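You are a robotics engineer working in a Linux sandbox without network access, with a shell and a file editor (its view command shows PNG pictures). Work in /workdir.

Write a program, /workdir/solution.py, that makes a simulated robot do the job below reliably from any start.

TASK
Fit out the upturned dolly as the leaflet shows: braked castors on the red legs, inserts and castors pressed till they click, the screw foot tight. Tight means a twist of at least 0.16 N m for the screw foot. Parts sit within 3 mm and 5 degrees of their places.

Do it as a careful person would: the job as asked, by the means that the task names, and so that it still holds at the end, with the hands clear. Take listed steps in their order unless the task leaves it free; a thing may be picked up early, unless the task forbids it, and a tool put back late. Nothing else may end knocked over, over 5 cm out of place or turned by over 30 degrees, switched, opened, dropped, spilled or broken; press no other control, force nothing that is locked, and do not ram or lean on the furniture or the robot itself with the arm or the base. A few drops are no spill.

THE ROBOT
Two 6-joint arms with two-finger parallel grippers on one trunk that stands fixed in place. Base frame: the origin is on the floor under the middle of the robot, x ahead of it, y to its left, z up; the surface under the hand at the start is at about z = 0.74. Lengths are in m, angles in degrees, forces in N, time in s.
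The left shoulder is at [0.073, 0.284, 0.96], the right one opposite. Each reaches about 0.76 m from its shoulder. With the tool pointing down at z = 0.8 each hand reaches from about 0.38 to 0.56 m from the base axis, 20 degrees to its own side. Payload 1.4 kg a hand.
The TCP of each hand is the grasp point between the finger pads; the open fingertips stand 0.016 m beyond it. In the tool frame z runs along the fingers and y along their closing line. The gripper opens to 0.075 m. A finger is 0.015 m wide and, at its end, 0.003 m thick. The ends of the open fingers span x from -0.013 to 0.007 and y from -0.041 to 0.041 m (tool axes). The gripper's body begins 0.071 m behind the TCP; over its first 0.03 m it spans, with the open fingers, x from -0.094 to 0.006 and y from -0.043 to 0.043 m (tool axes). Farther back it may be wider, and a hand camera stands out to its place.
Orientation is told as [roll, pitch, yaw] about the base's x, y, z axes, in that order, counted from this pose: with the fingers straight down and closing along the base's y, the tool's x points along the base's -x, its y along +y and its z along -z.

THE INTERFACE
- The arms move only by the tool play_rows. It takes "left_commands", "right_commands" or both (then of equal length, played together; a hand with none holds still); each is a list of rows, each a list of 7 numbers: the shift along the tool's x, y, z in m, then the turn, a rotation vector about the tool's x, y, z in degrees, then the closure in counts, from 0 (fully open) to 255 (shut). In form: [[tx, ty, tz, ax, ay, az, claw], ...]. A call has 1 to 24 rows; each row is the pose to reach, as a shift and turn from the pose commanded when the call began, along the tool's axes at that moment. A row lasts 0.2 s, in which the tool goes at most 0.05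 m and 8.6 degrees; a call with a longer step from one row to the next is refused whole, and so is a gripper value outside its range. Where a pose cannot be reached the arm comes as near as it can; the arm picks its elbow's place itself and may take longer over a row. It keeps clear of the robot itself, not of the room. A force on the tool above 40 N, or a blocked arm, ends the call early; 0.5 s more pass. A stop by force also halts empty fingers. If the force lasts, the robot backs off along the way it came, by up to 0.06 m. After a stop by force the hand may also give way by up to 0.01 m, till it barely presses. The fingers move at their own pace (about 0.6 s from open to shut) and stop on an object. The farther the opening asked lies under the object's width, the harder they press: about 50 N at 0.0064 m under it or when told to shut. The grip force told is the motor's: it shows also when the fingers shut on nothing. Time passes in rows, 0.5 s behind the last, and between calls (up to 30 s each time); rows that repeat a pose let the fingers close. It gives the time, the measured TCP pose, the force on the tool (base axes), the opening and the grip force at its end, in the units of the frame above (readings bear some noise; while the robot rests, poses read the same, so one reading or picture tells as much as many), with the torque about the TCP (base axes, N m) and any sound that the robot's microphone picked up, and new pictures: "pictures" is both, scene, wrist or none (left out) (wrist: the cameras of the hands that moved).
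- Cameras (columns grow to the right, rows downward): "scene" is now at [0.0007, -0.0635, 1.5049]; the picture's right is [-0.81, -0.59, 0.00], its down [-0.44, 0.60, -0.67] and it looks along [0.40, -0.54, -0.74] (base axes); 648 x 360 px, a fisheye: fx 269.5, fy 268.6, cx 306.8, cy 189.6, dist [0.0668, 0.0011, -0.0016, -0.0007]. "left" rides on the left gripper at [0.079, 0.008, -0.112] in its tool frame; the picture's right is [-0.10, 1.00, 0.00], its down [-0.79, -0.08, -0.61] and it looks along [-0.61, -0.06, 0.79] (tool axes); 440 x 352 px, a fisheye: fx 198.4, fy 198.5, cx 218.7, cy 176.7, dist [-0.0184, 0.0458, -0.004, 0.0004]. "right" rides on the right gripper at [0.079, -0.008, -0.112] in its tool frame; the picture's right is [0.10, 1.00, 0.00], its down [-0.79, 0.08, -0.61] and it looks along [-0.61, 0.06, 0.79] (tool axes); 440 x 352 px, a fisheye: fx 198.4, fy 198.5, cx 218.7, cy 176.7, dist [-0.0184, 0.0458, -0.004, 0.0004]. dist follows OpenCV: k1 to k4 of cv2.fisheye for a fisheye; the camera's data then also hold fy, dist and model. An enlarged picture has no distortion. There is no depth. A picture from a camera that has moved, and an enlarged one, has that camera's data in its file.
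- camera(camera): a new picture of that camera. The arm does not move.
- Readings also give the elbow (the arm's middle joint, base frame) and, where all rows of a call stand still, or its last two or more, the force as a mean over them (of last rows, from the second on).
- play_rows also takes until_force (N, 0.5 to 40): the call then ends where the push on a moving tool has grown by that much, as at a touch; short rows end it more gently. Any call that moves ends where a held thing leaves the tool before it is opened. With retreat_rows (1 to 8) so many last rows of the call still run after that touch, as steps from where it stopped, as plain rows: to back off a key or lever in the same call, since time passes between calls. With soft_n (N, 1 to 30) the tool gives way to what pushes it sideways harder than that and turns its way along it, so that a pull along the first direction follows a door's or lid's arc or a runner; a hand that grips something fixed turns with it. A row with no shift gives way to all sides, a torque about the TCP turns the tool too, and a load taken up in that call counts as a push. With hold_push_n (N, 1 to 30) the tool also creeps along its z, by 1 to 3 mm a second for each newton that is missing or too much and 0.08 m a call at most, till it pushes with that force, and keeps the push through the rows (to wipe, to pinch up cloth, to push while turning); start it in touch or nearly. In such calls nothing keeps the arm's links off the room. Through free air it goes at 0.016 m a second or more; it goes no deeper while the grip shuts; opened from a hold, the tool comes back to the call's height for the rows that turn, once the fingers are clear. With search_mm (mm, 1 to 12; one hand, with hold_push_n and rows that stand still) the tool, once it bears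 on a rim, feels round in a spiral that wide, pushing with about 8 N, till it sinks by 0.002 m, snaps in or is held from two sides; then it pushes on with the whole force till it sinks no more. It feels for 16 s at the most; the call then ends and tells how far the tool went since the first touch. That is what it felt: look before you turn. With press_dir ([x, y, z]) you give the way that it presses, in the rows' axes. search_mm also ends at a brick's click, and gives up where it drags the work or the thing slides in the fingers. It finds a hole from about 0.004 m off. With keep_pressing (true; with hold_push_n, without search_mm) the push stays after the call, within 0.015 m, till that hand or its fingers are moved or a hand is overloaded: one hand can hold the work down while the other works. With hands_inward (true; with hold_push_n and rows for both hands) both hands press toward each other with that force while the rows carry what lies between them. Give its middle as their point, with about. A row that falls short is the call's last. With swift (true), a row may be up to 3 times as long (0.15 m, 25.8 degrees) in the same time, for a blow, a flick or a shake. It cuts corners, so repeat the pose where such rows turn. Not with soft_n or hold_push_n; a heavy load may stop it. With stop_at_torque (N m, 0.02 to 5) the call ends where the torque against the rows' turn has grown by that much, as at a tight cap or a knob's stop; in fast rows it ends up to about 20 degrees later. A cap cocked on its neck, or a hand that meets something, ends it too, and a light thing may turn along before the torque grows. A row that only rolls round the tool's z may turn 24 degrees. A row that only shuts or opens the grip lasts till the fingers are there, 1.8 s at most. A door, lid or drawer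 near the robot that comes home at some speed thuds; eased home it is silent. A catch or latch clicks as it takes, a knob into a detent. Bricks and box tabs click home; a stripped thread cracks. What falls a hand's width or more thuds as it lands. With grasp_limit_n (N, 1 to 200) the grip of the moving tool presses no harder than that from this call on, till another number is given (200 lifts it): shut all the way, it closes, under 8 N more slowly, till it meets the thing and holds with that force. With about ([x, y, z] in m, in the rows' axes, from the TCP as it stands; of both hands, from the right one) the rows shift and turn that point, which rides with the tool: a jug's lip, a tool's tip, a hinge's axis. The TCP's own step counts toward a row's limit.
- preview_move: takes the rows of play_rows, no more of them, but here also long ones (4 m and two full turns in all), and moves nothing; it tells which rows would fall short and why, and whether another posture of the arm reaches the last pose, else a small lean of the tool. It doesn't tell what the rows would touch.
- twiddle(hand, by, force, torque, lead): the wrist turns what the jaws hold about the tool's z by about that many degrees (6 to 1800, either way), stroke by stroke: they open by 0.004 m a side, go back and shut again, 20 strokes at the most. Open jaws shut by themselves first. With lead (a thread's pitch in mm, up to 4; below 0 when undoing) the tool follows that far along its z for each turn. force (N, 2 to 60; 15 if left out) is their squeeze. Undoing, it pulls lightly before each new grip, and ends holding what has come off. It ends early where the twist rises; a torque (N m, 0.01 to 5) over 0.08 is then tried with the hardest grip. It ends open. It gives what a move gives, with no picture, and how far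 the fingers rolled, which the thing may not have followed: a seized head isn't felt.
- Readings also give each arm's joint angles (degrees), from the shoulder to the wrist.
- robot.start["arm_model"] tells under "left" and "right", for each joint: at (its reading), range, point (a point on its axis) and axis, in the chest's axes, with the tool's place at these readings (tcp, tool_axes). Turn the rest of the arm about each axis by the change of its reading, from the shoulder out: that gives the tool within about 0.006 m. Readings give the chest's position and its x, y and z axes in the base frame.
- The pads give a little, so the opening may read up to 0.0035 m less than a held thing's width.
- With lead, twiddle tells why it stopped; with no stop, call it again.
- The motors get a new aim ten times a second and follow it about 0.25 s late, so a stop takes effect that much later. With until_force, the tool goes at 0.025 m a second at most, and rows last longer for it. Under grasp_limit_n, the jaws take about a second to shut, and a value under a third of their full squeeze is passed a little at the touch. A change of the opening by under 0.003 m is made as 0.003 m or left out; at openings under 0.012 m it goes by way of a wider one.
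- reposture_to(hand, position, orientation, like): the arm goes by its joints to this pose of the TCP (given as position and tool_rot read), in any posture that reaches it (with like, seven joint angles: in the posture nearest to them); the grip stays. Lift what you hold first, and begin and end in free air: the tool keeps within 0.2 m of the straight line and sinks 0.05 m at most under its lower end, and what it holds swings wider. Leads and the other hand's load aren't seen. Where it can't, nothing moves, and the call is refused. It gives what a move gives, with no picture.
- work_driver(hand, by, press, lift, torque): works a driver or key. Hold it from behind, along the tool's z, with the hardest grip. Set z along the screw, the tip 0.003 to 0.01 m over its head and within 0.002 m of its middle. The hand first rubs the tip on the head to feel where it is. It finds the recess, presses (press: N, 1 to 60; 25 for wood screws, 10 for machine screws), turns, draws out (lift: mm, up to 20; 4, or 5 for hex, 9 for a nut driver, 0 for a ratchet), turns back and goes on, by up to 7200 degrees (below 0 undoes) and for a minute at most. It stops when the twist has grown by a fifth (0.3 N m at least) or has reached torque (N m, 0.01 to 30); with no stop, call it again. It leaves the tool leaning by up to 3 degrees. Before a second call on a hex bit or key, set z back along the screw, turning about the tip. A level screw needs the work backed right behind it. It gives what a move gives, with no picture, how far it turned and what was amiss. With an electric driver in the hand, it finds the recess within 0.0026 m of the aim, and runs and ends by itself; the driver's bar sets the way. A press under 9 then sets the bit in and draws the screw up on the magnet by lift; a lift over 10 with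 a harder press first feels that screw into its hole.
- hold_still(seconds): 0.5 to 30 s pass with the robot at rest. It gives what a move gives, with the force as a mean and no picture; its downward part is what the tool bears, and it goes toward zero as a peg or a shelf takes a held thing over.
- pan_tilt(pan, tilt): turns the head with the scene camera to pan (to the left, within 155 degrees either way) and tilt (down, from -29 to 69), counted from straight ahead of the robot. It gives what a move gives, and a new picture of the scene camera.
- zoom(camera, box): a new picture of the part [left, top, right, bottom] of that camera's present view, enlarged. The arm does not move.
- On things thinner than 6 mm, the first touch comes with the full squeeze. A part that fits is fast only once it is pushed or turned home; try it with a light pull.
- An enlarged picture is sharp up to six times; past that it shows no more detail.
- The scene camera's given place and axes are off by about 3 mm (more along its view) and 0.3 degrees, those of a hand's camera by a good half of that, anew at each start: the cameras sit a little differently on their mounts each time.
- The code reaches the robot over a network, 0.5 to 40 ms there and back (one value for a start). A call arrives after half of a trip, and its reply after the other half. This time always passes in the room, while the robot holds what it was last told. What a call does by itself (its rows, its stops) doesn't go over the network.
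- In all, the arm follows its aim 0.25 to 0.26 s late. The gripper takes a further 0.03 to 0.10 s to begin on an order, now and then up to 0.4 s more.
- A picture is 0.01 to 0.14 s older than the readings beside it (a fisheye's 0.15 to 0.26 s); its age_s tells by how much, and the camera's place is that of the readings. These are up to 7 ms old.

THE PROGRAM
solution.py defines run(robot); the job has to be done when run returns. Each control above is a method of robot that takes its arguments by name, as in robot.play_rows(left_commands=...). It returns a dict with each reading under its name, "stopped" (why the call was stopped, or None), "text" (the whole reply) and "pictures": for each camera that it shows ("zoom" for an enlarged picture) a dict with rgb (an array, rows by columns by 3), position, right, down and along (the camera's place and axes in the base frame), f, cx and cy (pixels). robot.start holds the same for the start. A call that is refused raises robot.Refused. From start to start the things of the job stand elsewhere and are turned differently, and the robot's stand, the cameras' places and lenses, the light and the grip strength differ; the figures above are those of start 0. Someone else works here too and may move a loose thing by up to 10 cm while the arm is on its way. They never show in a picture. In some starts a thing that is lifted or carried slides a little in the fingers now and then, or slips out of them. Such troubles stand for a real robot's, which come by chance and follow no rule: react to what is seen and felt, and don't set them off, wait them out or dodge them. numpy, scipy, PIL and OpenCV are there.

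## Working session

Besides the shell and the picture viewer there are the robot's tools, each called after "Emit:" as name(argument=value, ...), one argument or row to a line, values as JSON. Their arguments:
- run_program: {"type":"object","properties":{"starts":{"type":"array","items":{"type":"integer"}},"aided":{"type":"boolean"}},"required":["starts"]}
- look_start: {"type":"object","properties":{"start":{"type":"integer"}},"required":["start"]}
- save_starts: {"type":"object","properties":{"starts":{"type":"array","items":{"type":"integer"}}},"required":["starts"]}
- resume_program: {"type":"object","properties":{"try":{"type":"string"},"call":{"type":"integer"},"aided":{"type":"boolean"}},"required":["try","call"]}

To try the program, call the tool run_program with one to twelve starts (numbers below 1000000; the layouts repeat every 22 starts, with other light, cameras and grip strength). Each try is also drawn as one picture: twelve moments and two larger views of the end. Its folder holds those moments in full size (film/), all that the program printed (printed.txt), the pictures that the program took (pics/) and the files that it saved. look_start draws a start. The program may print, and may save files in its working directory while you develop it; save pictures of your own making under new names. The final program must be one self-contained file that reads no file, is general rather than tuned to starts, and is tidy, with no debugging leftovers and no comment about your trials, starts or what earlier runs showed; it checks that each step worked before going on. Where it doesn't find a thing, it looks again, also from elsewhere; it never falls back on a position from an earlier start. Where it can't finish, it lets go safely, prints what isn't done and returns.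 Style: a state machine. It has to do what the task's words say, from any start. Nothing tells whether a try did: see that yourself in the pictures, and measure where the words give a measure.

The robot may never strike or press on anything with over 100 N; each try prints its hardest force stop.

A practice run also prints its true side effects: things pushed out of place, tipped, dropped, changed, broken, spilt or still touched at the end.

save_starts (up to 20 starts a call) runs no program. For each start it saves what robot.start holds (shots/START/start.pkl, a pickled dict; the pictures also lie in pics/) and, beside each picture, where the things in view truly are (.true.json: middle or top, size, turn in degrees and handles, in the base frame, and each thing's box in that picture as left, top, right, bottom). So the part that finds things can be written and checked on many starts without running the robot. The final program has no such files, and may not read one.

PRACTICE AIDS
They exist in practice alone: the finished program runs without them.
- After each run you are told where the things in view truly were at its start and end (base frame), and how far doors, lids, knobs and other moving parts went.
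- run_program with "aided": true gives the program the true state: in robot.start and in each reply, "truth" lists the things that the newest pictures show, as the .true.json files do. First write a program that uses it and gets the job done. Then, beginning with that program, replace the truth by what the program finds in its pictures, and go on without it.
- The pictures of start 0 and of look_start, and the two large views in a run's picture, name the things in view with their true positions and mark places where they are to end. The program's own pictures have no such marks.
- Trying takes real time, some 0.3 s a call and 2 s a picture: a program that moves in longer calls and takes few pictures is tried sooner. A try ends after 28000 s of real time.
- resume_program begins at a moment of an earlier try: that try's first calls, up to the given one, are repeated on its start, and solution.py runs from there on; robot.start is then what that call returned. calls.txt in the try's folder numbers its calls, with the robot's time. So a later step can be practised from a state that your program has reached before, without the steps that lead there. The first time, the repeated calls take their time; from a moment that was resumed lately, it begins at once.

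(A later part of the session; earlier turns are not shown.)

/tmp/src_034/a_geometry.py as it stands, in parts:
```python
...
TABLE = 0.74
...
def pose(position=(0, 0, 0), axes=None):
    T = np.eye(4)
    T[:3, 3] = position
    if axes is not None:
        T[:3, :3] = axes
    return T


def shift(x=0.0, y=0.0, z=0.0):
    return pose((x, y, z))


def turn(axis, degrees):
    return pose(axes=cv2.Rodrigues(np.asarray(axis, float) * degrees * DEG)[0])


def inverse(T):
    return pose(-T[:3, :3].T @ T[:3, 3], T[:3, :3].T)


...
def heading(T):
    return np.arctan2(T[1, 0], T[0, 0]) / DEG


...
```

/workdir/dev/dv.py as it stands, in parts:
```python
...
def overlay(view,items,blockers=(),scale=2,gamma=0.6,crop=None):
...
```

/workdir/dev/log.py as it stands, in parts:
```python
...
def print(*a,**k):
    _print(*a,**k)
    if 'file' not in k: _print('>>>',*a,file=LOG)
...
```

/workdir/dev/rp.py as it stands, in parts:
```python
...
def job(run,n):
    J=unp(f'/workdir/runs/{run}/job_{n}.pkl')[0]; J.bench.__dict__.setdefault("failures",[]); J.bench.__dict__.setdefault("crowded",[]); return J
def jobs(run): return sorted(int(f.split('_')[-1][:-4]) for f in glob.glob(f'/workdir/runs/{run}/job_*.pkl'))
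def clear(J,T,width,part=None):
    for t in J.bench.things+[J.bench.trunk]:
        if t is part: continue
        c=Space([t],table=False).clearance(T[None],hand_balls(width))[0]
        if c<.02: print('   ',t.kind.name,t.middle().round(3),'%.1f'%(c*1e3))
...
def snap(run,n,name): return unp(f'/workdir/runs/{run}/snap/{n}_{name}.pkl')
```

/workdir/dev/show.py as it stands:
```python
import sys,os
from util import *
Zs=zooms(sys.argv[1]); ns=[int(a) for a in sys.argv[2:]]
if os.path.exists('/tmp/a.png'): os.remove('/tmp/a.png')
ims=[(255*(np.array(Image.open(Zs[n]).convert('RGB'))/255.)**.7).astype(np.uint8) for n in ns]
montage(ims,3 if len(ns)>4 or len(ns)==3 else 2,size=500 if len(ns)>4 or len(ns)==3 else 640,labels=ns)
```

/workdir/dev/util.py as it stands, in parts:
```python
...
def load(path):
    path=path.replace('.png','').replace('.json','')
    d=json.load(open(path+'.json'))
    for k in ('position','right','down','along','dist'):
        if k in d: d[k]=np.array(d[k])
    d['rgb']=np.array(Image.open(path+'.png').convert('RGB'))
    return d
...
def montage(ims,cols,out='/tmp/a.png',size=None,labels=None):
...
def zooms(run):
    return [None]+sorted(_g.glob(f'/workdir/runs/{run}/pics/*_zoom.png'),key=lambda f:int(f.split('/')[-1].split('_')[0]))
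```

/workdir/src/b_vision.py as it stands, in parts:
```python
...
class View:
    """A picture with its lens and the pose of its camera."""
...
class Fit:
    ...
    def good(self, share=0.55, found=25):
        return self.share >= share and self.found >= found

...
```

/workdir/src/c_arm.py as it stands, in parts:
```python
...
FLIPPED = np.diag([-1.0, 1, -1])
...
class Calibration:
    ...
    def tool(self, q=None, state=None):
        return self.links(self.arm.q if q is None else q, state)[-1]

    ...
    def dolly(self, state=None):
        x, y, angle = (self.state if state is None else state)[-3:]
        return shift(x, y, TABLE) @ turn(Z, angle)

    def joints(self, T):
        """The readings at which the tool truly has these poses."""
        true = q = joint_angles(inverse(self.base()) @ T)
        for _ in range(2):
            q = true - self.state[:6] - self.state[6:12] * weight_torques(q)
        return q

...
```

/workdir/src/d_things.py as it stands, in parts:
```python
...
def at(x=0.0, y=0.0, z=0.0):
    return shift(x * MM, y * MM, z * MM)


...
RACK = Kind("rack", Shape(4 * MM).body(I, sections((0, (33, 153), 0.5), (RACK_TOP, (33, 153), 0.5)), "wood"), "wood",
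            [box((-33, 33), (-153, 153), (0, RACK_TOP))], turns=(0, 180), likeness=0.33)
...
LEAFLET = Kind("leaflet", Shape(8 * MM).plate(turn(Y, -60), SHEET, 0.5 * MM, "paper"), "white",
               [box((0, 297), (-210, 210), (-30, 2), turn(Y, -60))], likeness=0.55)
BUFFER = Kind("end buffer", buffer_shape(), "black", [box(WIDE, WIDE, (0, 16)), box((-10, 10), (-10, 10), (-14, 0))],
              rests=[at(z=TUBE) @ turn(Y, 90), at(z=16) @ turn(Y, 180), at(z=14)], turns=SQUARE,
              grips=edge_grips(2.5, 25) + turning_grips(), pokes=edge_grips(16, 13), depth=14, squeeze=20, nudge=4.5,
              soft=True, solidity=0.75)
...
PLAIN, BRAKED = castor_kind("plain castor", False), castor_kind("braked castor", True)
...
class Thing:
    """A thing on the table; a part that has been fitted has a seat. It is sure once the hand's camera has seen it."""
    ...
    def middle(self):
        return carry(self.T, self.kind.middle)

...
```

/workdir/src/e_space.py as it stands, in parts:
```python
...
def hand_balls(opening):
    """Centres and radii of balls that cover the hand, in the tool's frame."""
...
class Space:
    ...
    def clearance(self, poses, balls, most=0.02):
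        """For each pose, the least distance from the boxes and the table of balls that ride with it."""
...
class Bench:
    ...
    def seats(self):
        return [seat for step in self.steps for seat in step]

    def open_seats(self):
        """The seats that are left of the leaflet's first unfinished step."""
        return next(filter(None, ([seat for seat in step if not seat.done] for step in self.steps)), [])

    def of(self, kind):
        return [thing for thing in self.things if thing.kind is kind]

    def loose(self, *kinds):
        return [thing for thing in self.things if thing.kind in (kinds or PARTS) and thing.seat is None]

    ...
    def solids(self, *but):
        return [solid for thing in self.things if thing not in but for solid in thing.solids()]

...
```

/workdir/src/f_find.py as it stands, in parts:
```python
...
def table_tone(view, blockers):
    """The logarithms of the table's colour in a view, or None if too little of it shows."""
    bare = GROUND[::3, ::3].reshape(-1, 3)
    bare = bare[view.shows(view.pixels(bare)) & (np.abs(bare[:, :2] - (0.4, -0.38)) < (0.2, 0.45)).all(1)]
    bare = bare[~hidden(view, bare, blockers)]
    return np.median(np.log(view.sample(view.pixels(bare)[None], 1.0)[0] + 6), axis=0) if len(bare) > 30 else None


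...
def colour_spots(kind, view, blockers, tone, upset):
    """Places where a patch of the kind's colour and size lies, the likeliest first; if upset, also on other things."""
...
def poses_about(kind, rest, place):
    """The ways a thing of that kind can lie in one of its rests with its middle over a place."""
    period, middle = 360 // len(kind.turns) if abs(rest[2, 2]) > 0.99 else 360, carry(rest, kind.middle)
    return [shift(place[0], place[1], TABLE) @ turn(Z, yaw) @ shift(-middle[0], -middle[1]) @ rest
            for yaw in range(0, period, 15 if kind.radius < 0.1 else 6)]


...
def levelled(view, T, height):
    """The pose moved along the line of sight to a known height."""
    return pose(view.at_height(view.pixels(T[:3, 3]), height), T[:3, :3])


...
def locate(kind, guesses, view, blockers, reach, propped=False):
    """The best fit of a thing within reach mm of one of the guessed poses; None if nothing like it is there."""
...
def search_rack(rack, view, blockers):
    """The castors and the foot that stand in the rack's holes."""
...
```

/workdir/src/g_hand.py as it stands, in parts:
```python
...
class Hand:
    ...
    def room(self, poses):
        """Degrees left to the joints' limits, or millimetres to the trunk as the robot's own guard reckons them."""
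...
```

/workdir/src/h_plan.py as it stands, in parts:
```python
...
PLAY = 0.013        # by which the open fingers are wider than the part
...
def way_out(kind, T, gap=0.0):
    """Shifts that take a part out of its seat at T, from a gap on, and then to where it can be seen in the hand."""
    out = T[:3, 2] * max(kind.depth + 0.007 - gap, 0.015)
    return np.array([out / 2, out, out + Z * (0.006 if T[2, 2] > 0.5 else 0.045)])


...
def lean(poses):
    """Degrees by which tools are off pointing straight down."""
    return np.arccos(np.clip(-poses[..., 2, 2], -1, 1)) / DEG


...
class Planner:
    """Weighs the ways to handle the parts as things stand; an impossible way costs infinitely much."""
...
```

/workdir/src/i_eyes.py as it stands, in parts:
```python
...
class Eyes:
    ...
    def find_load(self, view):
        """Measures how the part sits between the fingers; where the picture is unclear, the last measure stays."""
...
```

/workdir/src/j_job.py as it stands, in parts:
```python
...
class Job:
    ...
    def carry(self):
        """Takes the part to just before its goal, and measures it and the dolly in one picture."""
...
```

```bash
cd /workdir; grep -n -E "^(LOOK|>>>|   FOUND)" runs/045_start52/log.txt | tail -22 | cut -c1-150 | head -12; sed -n '95,115p' runs/045_start55/log.txt | grep -v "^      F\|settle"| cut -c1-150; cd dev; python - <<'E'
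from rp import *
for n in jobs('045_start55')[-8:]:
    J=job('045_start55',n); print(n,[(t.middle().round(3).tolist(),t.T[:3,2].round(2).tolist(),t.propped) for t in J.bench.loose(BUFFER)],[s.where for s in J.bench.open_seats()])
E
python show.py 045_start55 44 53 54 59 60 61
```

```text
267:LOOK t=1014 call=379 bumper ring[0.33 0.01] -> blue corner 1 cost 0 lean 0
290:LOOK t=1078 call=409 bumper ring[0.41 0.03] -> blue corner 2 cost 0 lean 0
313:LOOK t=1138 call=439 bumper ring[ 0.24 -0.02] -> red corner 1 cost 1 lean 1
336:LOOK t=1192 call=467 bumper ring[ 0.51 -0.03] -> red corner 2 cost 72 lean 15
361:LOOK t=1261 call=502 leg insert[ 0.35 -0.56] -> blue corner 1 cost 0 lean 0
383:LOOK t=1297 call=523 leg insert[ 0.32 -0.64] -> blue corner 2 cost 0 lean 0
405:LOOK t=1340 call=547 leg insert[ 0.41 -0.61] -> red corner 1 cost 10 lean 0
427:LOOK t=1382 call=570 leg insert[ 0.41 -0.66] -> red corner 2 cost 60 lean 15
449:LOOK t=1423 call=594 plain castor[ 0.25 -0.13] -> blue corner 1 cost 0 lean 0
472:LOOK t=1466 call=618 plain castor[ 0.44 -0.13] -> blue corner 2 cost 13 lean 1
486:LOOK t=1512 call=639 plain castor[ 0.31 -0.03] -> [0.27 0.03] cost 337 lean 6
492:LOOK t=1550 call=643 plain castor[ 0.31 -0.02] -> FISH cost 235 lean 0
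LAY t=272 call=133 
LEAVE t=276 call=135 
CHOOSE t=280 call=138 
LOOK t=280 call=138 end buffer[ 0.22 -0.71] -> blue corner 2 cost 85 lean 30
   reloc #32 end buffer [ 0.22 -0.71] 121/0.81 x4 [-0.5  0.2  0.4  1.1]
GRASP t=290 call=142 
   trim #33 112/0.76 x1 True [-1.79 -0.55  0.61]
CARRY t=303 call=149 
   load #34 86/0.73 x11  [-1.62  0.01  2.54] [ 0.43 -0.    0.08] w 22.7
   load #35 102/0.80 x2  [ 1.4  -0.15  0.1 ] [ -0.92 -11.08   0.51] w 22.7
   load #36 119/0.94 x2  [-0.61  0.18  0.35] [ 0.25  0.18 -0.19] w 22.7
LAY t=334 call=159 
LEAVE t=337 call=161 
CHOOSE t=342 call=164 
LOOK t=342 call=164 end buffer[ 0.4  -0.06] -> blue corner 2 cost 89 lean 30
   reloc #37 end buffer [ 0.4  -0.06] 133/0.89 x4 [-3.1  2.2 -0.4  0.4]
GRASP t=347 call=166 
   trim #38 143/0.96 x1 True [-1.56 -0.34  0.61]
CARRY t=360 call=173 
188 [([0.492, -0.728, 0.753], [-0.59, -0.81, 0.0], False), ([0.396, -0.061, 0.752], [0.87, -0.5, 0.0], False)] ['blue corner 1', 'blue corner 2']
204 [([0.492, -0.728, 0.753], [-0.59, -0.81, 0.0], False), ([0.549, -0.205, 0.75], [-0.99, -0.06, 0.14], True)] ['blue corner 1', 'blue corner 2']
221 [([0.549, -0.205, 0.75], [-0.99, -0.06, 0.14], True), ([0.22, -0.71, 0.752], [-0.87, -0.5, 0.0], False)] ['blue corner 1', 'blue corner 2']
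249 [([0.549, -0.205, 0.75], [-0.99, -0.06, 0.14], True)] ['blue corner 1']
253 [([0.548, -0.209, 0.752], [-1.0, -0.09, -0.0], False)] ['blue corner 1']
264 [([0.547, -0.208, 0.753], [-1.0, -0.07, 0.0], False)] ['blue corner 1']
266 [([0.548, -0.205, 0.752], [-1.0, -0.09, -0.0], False)] ['blue corner 1']
309 [([0.548, -0.208, 0.752], [-1.0, -0.09, -0.0], False)] ['blue corner 1']
```

View /tmp/a.png

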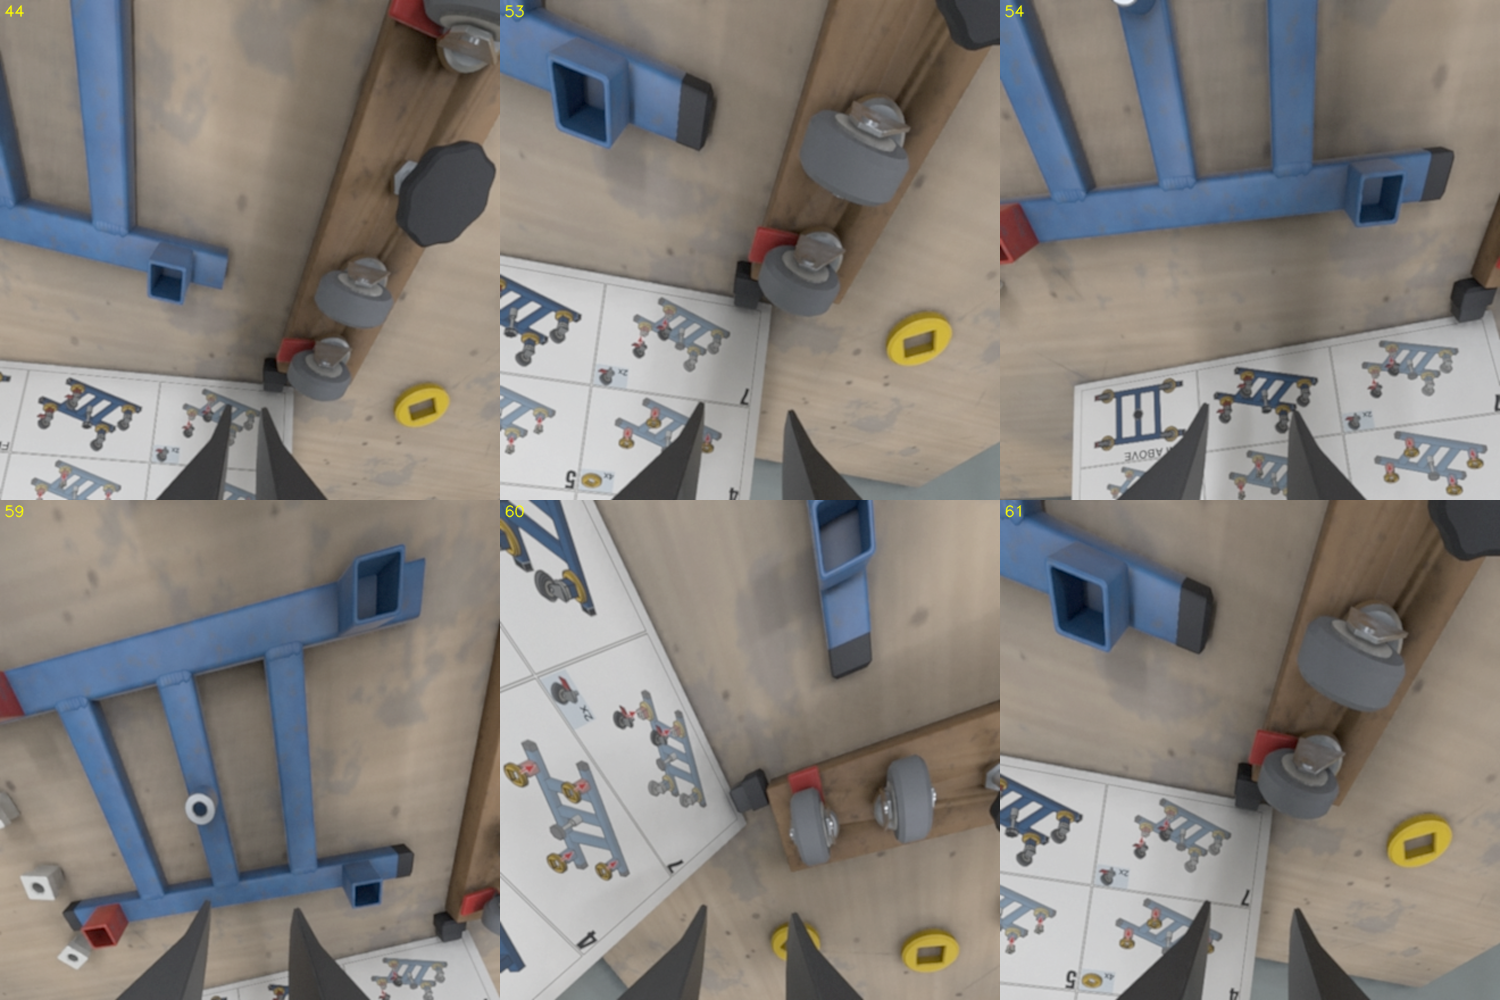

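```bash
cd /workdir/dev; cat > w2.py <<'E'
from rp import *
run,n=sys.argv[1],int(sys.argv[2])
J=job(run,n); B=J.bench; seats=B.open_seats(); P=Planner(J.hand,B)
p=B.loose(seats[0].kind)[0]
for t in B.things:
    if np.linalg.norm(t.middle()-p.middle())<.35 and t.kind in (LEAFLET,RACK,BRAKED,PLAIN): print(t.kind.name,t.T[:3,3].round(3),'heading %.0f'%heading(t.T))
points=carry(p.T,p.kind.points); top=pose(np.r_[p.middle()[:2],points[:,2].max()])
work,others=P.spaces(p)
res=[]
for yaw in range(0,360,15):
  for tilt in range(-30,51,10):
    for roll in (-30,-15,0,15,30):
        T=top@turn(Z,yaw)@turn(Y,-tilt)@turn(X,roll)@pose(axes=FLIPPED)@at(z=-16)
        res.append((T,yaw,tilt,roll))
Ts=np.array([r[0] for r in res]); room=J.hand.room(Ts); c=others.clearance(Ts,hand_balls(0.0))
ok=np.flatnonzero((room>3)&(c>0.002)); print(len(ok),'of',(room>3).sum())
for k in ok[np.argsort(-c[ok])][:8]: print(res[k][1:],'room %.0f clear %.1f'%(room[k],c[k]*1e3))
tools=p.T@p.kind.grips; room=J.hand.room(tools); c=np.array([others.clearance(T[None],hand_balls(round(w+PLAY,4)))[0] for T,w in zip(tools,p.kind.widths)])
ok=np.flatnonzero((room>3)&(lean(tools)<53))
for k in ok[np.argsort(-c[ok])][:4]: print('grip',k,'w',p.kind.widths[k],'lean %.0f clear %.1f'%(lean(tools[k]),c[k]*1e3)); clear(J,tools[k],p.kind.widths[k]+PLAY,p)
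E
python w2.py 045_start55 309; sed -n '472,486p' ../runs/045_start52/log.txt | cut -c1-150
```

```text
leaflet [ 0.595 -0.393  0.74 ] heading 7
rack [ 0.765 -0.041  0.74 ] heading 0
braked castor [ 0.5   -0.169  0.77 ] heading -90
braked castor [ 0.312 -0.169  0.77 ] heading -90
plain castor [ 0.25 -0.17  0.77] heading -90
plain castor [ 0.438 -0.171  0.77 ] heading -90
114 of 421
(60, 40, 15) room 20 clear 20.0
(30, 50, 30) room 20 clear 20.0
(75, 50, 0) room 20 clear 20.0
(60, 50, 15) room 20 clear 20.0
(255, -30, 0) room 16 clear 20.0
(270, -20, 0) room 20 clear 20.0
(240, -30, -15) room 8 clear 20.0
(90, 40, 0) room 20 clear 19.7
grip 34 w 0.025 lean 15 clear -1.0
    leaflet [ 0.681 -0.382  0.861] 6.4
    braked castor [ 0.5   -0.184  0.792] -1.0
    plain castor [ 0.438 -0.182  0.792] 1.8
grip 46 w 0.03 lean 40 clear -1.9
    leaflet [ 0.681 -0.382  0.861] -1.9
    braked castor [ 0.5   -0.184  0.792] -1.9
grip 47 w 0.03 lean 47 clear -1.9
    leaflet [ 0.681 -0.382  0.861] -1.9
    braked castor [ 0.5   -0.184  0.792] 0.8
grip 38 w 0.03 lean 0 clear -3.6
    leaflet [ 0.681 -0.382  0.861] -2.3
    braked castor [ 0.5   -0.184  0.792] -3.6
LOOK t=1466 call=618 plain castor[ 0.44 -0.13] -> blue corner 2 cost 13 lean 1
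   reloc #123 plain castor [ 0.44 -0.13] 197/0.82 x5 [ 1.8 -1.   0.8  0.9]
GRASP t=1474 call=620 
   trim #124 205/0.84 x1 True [-0.49 -0.54 -0.19]
   settle [-0.63 -0.16 -0.3 ]
CARRY t=1486 call=627 
   load #125 164/0.72 x11  [-1.78  0.07  6.61] [ 0.41 -2.84  0.23] w 48.8
   load #126 187/0.81 x2  [-0.33  0.55  2.33] [-0.91  2.22  0.17] w 48.8
LAY t=1498 call=632 
LEAVE t=1502 call=634 
SEARCH t=1507 call=637 
   parts #127 missing [0, 0, 0, 0, 0, 0]
SEARCH t=1512 call=639 
CHOOSE t=1512 call=639 
LOOK t=1512 call=639 plain castor[ 0.31 -0.03] -> [0.27 0.03] cost 337 lean 6
```

```bash
cd /workdir/dev; cat > w3.py <<'E'
from rp import *
for run in sorted(glob.glob('/workdir/runs/04[0345]_*')):
    run=run.split('/')[-1]; js=jobs(run); out=[]
    for n in (js[0],js[-1]):
        J=job(run,n); R=J.bench.of(RACK); L=J.bench.of(LEAFLET)
        out.append((R[0].T[:2,3].round(2).tolist() if R else None, L[0].T[:2,3].round(2).tolist() if L else None))
    bad=[o for o in out if o[0] is None or o[1] is None or not(.3<o[0][0]<.5 and -.2<o[0][1]<-.09)]
    if bad or np.abs(np.array(out[0])-np.array(out[1])).max()>.03: print(run,out)
E
python w3.py; cat > w4.py <<'E'
from rp import *
J,a=snap('045_start52',126,'find_load'); h=J.hand; J.eyes.find_load(*a); m=J.move
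P=Planner(h,J.bench); seat=J.bench.open_seats()[0]; print(seat.where, m.seat)
T=J.bench.dolly.T@seat.T; tool=T@inverse(h.hold); way=way_out(PLAIN,T)
print('lean',lean(tool),[h.room(x).round(1) for x in [tool@shift(z=-b) for b in (0,.02,.05)]+[pose(s)@tool for s in way]], way[:,2])
print(h.model.joints(pose(way[-1])@tool).round())
E
python w4.py; cat ../src/c_arm.py | sed -n 1,110p
```

```text
040_start22 [([0.36, -0.11], [0.52, -0.47]), ([0.23, 0.01], [0.52, -0.47])]
040_start24 [([0.38, -0.14], [0.55, -0.48]), ([0.23, -0.04], [0.55, -0.48])]
043_start11 [([0.37, -0.16], [0.58, -0.38]), ([0.75, -0.03], [0.58, -0.38])]
043_start2 [([0.37, -0.14], [0.54, -0.49]), ([0.76, 0.1], [0.54, -0.49])]
044_start44 [([0.36, -0.12], [0.53, -0.48]), ([0.77, 0.07], [0.53, -0.48])]
045_start47 [([0.76, 0.03], [0.56, -0.49]), ([0.76, 0.03], [0.56, -0.49])]
045_start55 [([0.38, -0.17], [0.59, -0.39]), ([0.77, -0.04], [0.59, -0.39])]
blue corner 2 None
lean 0.7881431754501808 [np.float64(13.6), np.float64(9.4), np.float64(2.8), np.float64(10.6), np.float64(7.6), np.float64(6.3)] [0.0145 0.029  0.035 ]
[-1. 42. 64. 76. -0. -3.]


# ---------------------------------------------------------------- the arm

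LINKS = np.array([(0, 0, 0), (0.02, 0, 0), (0, 0, 0.264), (-0.06, 0, 0.245), (0, 0, 0.074), (0, 0, 0)])
TOOL = np.array([0.044, 0, 0.1663])
JOINT_AXES = (2, 1, 1, 1, 0, 2)
JOINT_LOW = np.array([-148.0, -88, 2, -88, -88, -118])
JOINT_HIGH = np.array([148.0, 118, 175, 82, 88, 118])
WRIST_LEAD = 39    # degrees by which the wrist can bend farther than the elbow
STRAIGHT = np.arctan2(-LINKS[3, 0], LINKS[3, 2]) / DEG           # the elbow's reading with the arm outstretched
MASSES = ((1, 1.4, (0, 0, 0.132)), (2, 1.0, (-0.03, 0, 0.122)), (3, 0.8, (0, 0, 0)), (5, 0.8, (0, 0, 0.066)))
SERVO_GIVE = 1 / (np.array([80.0, 80, 80, 10, 10, 10]) * DEG)    # degrees per N m
FRICTION = np.array([0.2, 0.5, 0.5, 0.38, 0.25, 0.3])            # degrees that a joint trails its aim
TREMOR = FRICTION * (1, 1, -1, 1, 1, 1)
FLIPPED = np.diag([-1.0, 1, -1])
OPENING = 0.075


def link_poses(q):
    """Poses of the six links and the tool in the arm's own frame, for one set of joint angles or many."""
    q = np.asarray(q, float) * DEG
    T, poses = np.eye(4), []
    for k, axis in enumerate(JOINT_AXES):
        joint = np.broadcast_to(pose(LINKS[k]), q.shape[:-1] + (4, 4)).copy()
        a, b = (axis + 1) % 3, (axis + 2) % 3
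        joint[..., a, a] = joint[..., b, b] = np.cos(q[..., k])
        joint[..., b, a] = np.sin(q[..., k])
        joint[..., a, b] = -joint[..., b, a]
        T = T @ joint
        poses.append(T)
    return poses + [T @ pose(TOOL)]


def joint_angles(T):
    """Joint angles for tool poses in the arm's own frame; NaN where the arm is too short."""
    axes = T[..., :3, :3]
    wrist = T[..., :3, 3] - axes @ TOOL
    out = unit(wrist * (1, 1, 0))
    pitch = np.arctan2(dot(axes[..., 2], out), axes[..., 2, 2]) % (2 * np.pi)
    reach = dot(wrist, out) - LINKS[1, 0] - LINKS[4, 2] * np.sin(pitch)
    rise = wrist[..., 2] - LINKS[4, 2] * np.cos(pitch)
    upper, fore = np.linalg.norm(LINKS[2:4], axis=1)
    cosine = (reach ** 2 + rise ** 2 - upper ** 2 - fore ** 2) / (2 * upper * fore)
    bend = np.arccos(np.where(np.abs(cosine) <= 1, cosine, np.nan))
    shoulder = np.arctan2(reach, rise) - np.arctan2(fore * np.sin(bend), upper + fore * np.cos(bend))
    elbow = bend + STRAIGHT * DEG
    ahead = out * np.cos(pitch)[..., None] - Z * np.sin(pitch)[..., None]
    return np.stack([np.arctan2(out[..., 1], out[..., 0]), shoulder, elbow, pitch - shoulder - elbow,
                     -np.arcsin(np.clip(dot(axes[..., 2], np.cross(Z, out)), -1, 1)),
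                     -np.arctan2(dot(axes[..., 1], ahead), dot(axes[..., 0], ahead))], -1) / DEG


def joint_room(q):
    """Degrees left to the nearest joint limit, negative beyond; 2.5 mm of spare reach count as a degree."""
    spare = 129 * (1 - np.cos((q[..., 2] - STRAIGHT) * DEG))
    room = np.min([np.minimum(q - JOINT_LOW, JOINT_HIGH - q).min(-1), (spare - 4) / 2.5,
                   (WRIST_LEAD + q[..., 2] - q[..., 3]) / 2], axis=0)
    return np.nan_to_num(room, nan=-90.0)


def joint_torques(poses, point, force, last=5):
    """Torques that a force at a point on link number last puts on the joints."""
    return np.stack([dot(poses[k][..., :3, axis], np.cross(point - poses[k][..., :3, 3], force)) * (k <= last)
                     for k, axis in enumerate(JOINT_AXES)], -1)


def weight_torques(q):
    poses = link_poses(q)
    return sum(joint_torques(poses, (poses[k] @ (*centre, 1))[..., :3], -9.81 * mass * Z, k)
               for k, mass, centre in MASSES)


def shaken(q):
    """Aims that swing round q less and less, which leaves no joint stuck to one side by its friction."""
    return [q + swing * TREMOR for swing in (1.4, -1.2, 1.0, -0.8, 0.6, 0.0)]


class Arm:
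    """One arm as its motors know it: readings, and the aim that the rows are counted from."""

    def __init__(self, robot, side):
        self.robot, self.side, self.claw, self.clicked = robot, side, 0.0, False
        self.chest = pose(robot.start["chest position"], squared(np.array(robot.start["chest axes"]).T))
        self.base = self.chest @ shift(0.06, 0.3 if side == "left" else -0.3)
        self.note(robot.start)
        self.aim = self.q
        self.mount = inverse(self.reading) @ camera_pose(robot.start["pictures"][side])

    def note(self, reply):
        self.reply = reply
        axes = Rotation.from_euler("xyz", reply[self.side + "_tool_rot"], degrees=True).as_matrix() @ FLIPPED
        self.reading = pose(reply[self.side + "_position"], axes)
        self.q = joint_angles(inverse(self.base) @ self.reading)
        self.width = reply[self.side + "_width"]
        self.twist = reply[self.side + "_ft_torque"][2]
        lines = reply.get("text", "").splitlines()
        self.clicked |= any(line.startswith("heard") and ("snap" in line or "click" in line) for line in lines)
        self.hindrance = reply.get("stopped") or next((line for line in lines if "out of reach" in line), None)
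        return reply

    def anchor(self):
        """Aims the arm at where it stands, after a call that has shifted its aim by an unknown amount."""
        self.aim = self.q
        position, orientation, like = (list(self.reply[f"{self.side}_{name}"])
                                       for name in ("position", "tool_rot", "joint angles"))
        self.note(self.robot.reposture_to(hand=self.side, position=position, orientation=orientation, like=like))

    def play(self, aims, **options):
        """Plays one row for each set of joint angles, with more rows between those that lie too far apart."""
```

```bash
cd /workdir/dev; cat util.py | head -40; ls ../runs/045_start47/pics | head -12; cat > w5.py <<'E'
from rp import *
def scene_views(run):
    Zs=zooms(run); P=sorted(glob.glob(f'/workdir/runs/{run}/pics/*_scene.png'))
    return [View(load(P[-1 if len(P)<3 else 1][:-4]))]+[View(load(Zs[k])) for k in (1,2,3)]
if __name__=='__main__':
  for run in sys.argv[1:]:
    J=job(run,jobs(run)[0]); V=scene_views(run); B=J.bench
    bl=B.dolly.solids()+[s for t in B.of(LEAFLET) for s in t.solids()]
    out=[]
    for k in (2,0):
        view=V[k]; tone=table_tone(view,bl)
        for place in colour_spots(RACK,view,bl,tone,False)[:6]:
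            f=locate(RACK,poses_about(RACK,I,place),view,bl,70)
            if f and f.good(.33):
                R=Thing(RACK,levelled(view,f.T,TABLE)); out.append('v%d(%.2f,%.2f) %d/%.2f p%d'%(k,*R.T[:2,3],f.found,f.share,len(search_rack(R,V[2],bl))))
    print(run[-7:],' | '.join(out),flush=True)
E
time python w5.py 045_start47 045_start55 045_start20 044_start44
```

```text
import json, numpy as np, cv2
from PIL import Image
from scipy.spatial.transform import Rotation as Rot
np.set_printoptions(precision=4, suppress=True, linewidth=170)
def load(path):
    path=path.replace('.png','').replace('.json','')
    d=json.load(open(path+'.json'))
    for k in ('position','right','down','along','dist'):
        if k in d: d[k]=np.array(d[k])
    d['rgb']=np.array(Image.open(path+'.png').convert('RGB'))
    return d
def camR(p): 
    R=np.stack([p['right'],p['down'],p['along']],1); u,s,v=np.linalg.svd(R); return u@v
def ray(p,uv):
    uv=np.atleast_2d(np.array(uv,float))
    x=(uv[:,0]-p['cx'])/p['f']; y=(uv[:,1]-p['cy'])/p.get('fy',p['f'])
    if 'dist' in p:
        td=np.hypot(x,y); th=td.copy(); k=p['dist']
        for _ in range(10):
            t2=th*th; th=td/(1+t2*(k[0]+t2*(k[1]+t2*(k[2]+t2*k[3]))))
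        s=np.sin(th)/np.maximum(td,1e-9); d=np.stack([x*s,y*s,np.cos(th)],1)
    else:
        d=np.stack([x,y,np.ones_like(x)],1); d/=np.linalg.norm(d,axis=1,keepdims=True)
    return d@camR(p).T
def onz(p,uv,z):
    d=ray(p,uv); return p['position']+d*((z-p['position'][2])/d[:,2])[:,None]
def proj(p,X):
    c=(np.atleast_2d(X)-p['position'])@camR(p)
    if 'dist' in p:
        r=np.hypot(c[:,0],c[:,1]); th=np.arctan2(r,c[:,2]); k=p['dist']; t2=th*th
        s=th*(1+t2*(k[0]+t2*(k[1]+t2*(k[2]+t2*k[3]))))/np.maximum(r,1e-9)
    else: s=1/c[:,2]
    return np.stack([p['cx']+p['f']*c[:,0]*s,p['cy']+p.get('fy',p['f'])*c[:,1]*s],1)
def montage(ims,cols,out='/tmp/a.png',size=None,labels=None):
    ims=[np.array(Image.open(i).convert('RGB')) if isinstance(i,str) else i for i in ims]
    if size: ims=[cv2.resize(i,(size,int(i.shape[0]*size/i.shape[1])),interpolation=cv2.INTER_AREA if size<i.shape[1] else cv2.INTER_CUBIC) for i in ims]
    h=max(i.shape[0] for i in ims); w=max(i.shape[1] for i in ims); rows=(len(ims)+cols-1)//cols
    W=np.zeros((rows*h,cols*w,3),np.uint8)
    for k,i in enumerate(ims):
        i=i.copy()
000_left.json
000_left.png
000_right.json
000_right.png
000_scene.json
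000_scene.png
005_scene.json
005_scene.png
006_zoom.json
006_zoom.png
007_zoom.json
007_zoom.png
start47 v2(0.34,-0.12) 77/0.39 p3 | v0(0.36,-0.12) 102/0.51 p5
start55 v2(0.38,-0.17) 109/0.55 p5 | v0(0.23,-0.20) 127/0.64 p0
start20 v2(0.38,-0.15) 110/0.55 p5 | v0(0.38,-0.15) 110/0.55 p5
start44 v2(0.36,-0.12) 84/0.42 p5 | v0(0.37,-0.12) 82/0.41 p5
real	0m22.680s
user	0m24.284s
sys	0m0.124s
```

```bash
cd /workdir/dev; grep -E "^(SURVEY|CALIB|CHOOSE|   parts|   FOUND)" ../runs/045_start47/log.txt | head -40 | cut -c1-80 | tr '\n' ';'; cat > w6.py <<'E'
from w5 import *
ims=[]
for run in sys.argv[1:]:
    J=job(run,jobs(run)[0]); V=scene_views(run); B=J.bench
    R=B.of(RACK)[0]; print(R.T[:3,3],heading(R.T))
    ims.append(overlay(V[2],[(RACK.shape,R.T)],[],scale=1,gamma=1))
montage(ims,2,size=640)
E
python w6.py 045_start47 045_start55 044_start44 045_start20
```

```text
SURVEY t=0 call=0 ;   parts #3 missing [1, 2, 2, 4, 4, 4];   parts #3 missing [1, 2, 2, 4, 4, 4];CALIBRATE t=7 call=7 ;   parts #9 missing [0, 1, 0, 1, 4, 4];   parts #10 missing [0, 1, 0, 0, 4, 4];   parts #11 missing [0, 1, 0, 0, 1, 0];   parts #12 missing [0, 1, 0, 0, 0, 0];   parts #13 missing [0, 1, 0, 0, 0, 0];   parts #14 missing [0, 1, 0, 0, 0, 0];   parts #15 missing [0, 1, 0, 0, 0, 0];   parts #16 missing [0, 1, 0, 0, 0, 0];   parts #17 missing [0, 1, 0, 0, 0, 0];   parts #18 missing [0, 1, 0, 0, 0, 0];   parts #19 missing [0, 1, 0, 0, 0, 0];   parts #20 missing [0, 1, 0, 0, 0, 0];   parts #21 missing [0, 1, 0, 0, 0, 0];SURVEY t=124 call=46 ;   parts #24 missing [0, 1, 0, 0, 0, 0];   parts #24 missing [0, 1, 0, 0, 0, 0];   parts #25 missing [0, 1, 0, 0, 0, 0];   parts #26 missing [0, 0, 0, 0, 0, 0];CHOOSE t=166 call=55 ;CHOOSE t=220 call=72 ;CHOOSE t=272 call=99 ;CHOOSE t=323 call=126 ;CHOOSE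 t=352 call=142 ;CHOOSE t=378 call=157 ;CHOOSE t=440 call=187 ;CHOOSE t=474 call=204 ;CHOOSE t=534 call=236 ;CHOOSE t=800 call=348 ;CHOOSE t=853 call=375 ;CHOOSE t=917 call=408 ;CHOOSE t=965 call=434 ;CHOOSE t=1008 call=453 ;   parts #92 missing [0, 0, 0, 0, 0, 0];CHOOSE t=1040 call=470 ;CHOOSE t=1103 call=501 ;CHOOSE t=1144 call=524 ;[0.7579 0.0319 0.74  ] -179.72212425153992
[ 0.3768 -0.1695  0.74  ] 90.55899392398814
[ 0.3642 -0.121   0.74  ] 82.45214305601871
[ 0.3836 -0.1517  0.74  ] 92.59358963048804
```

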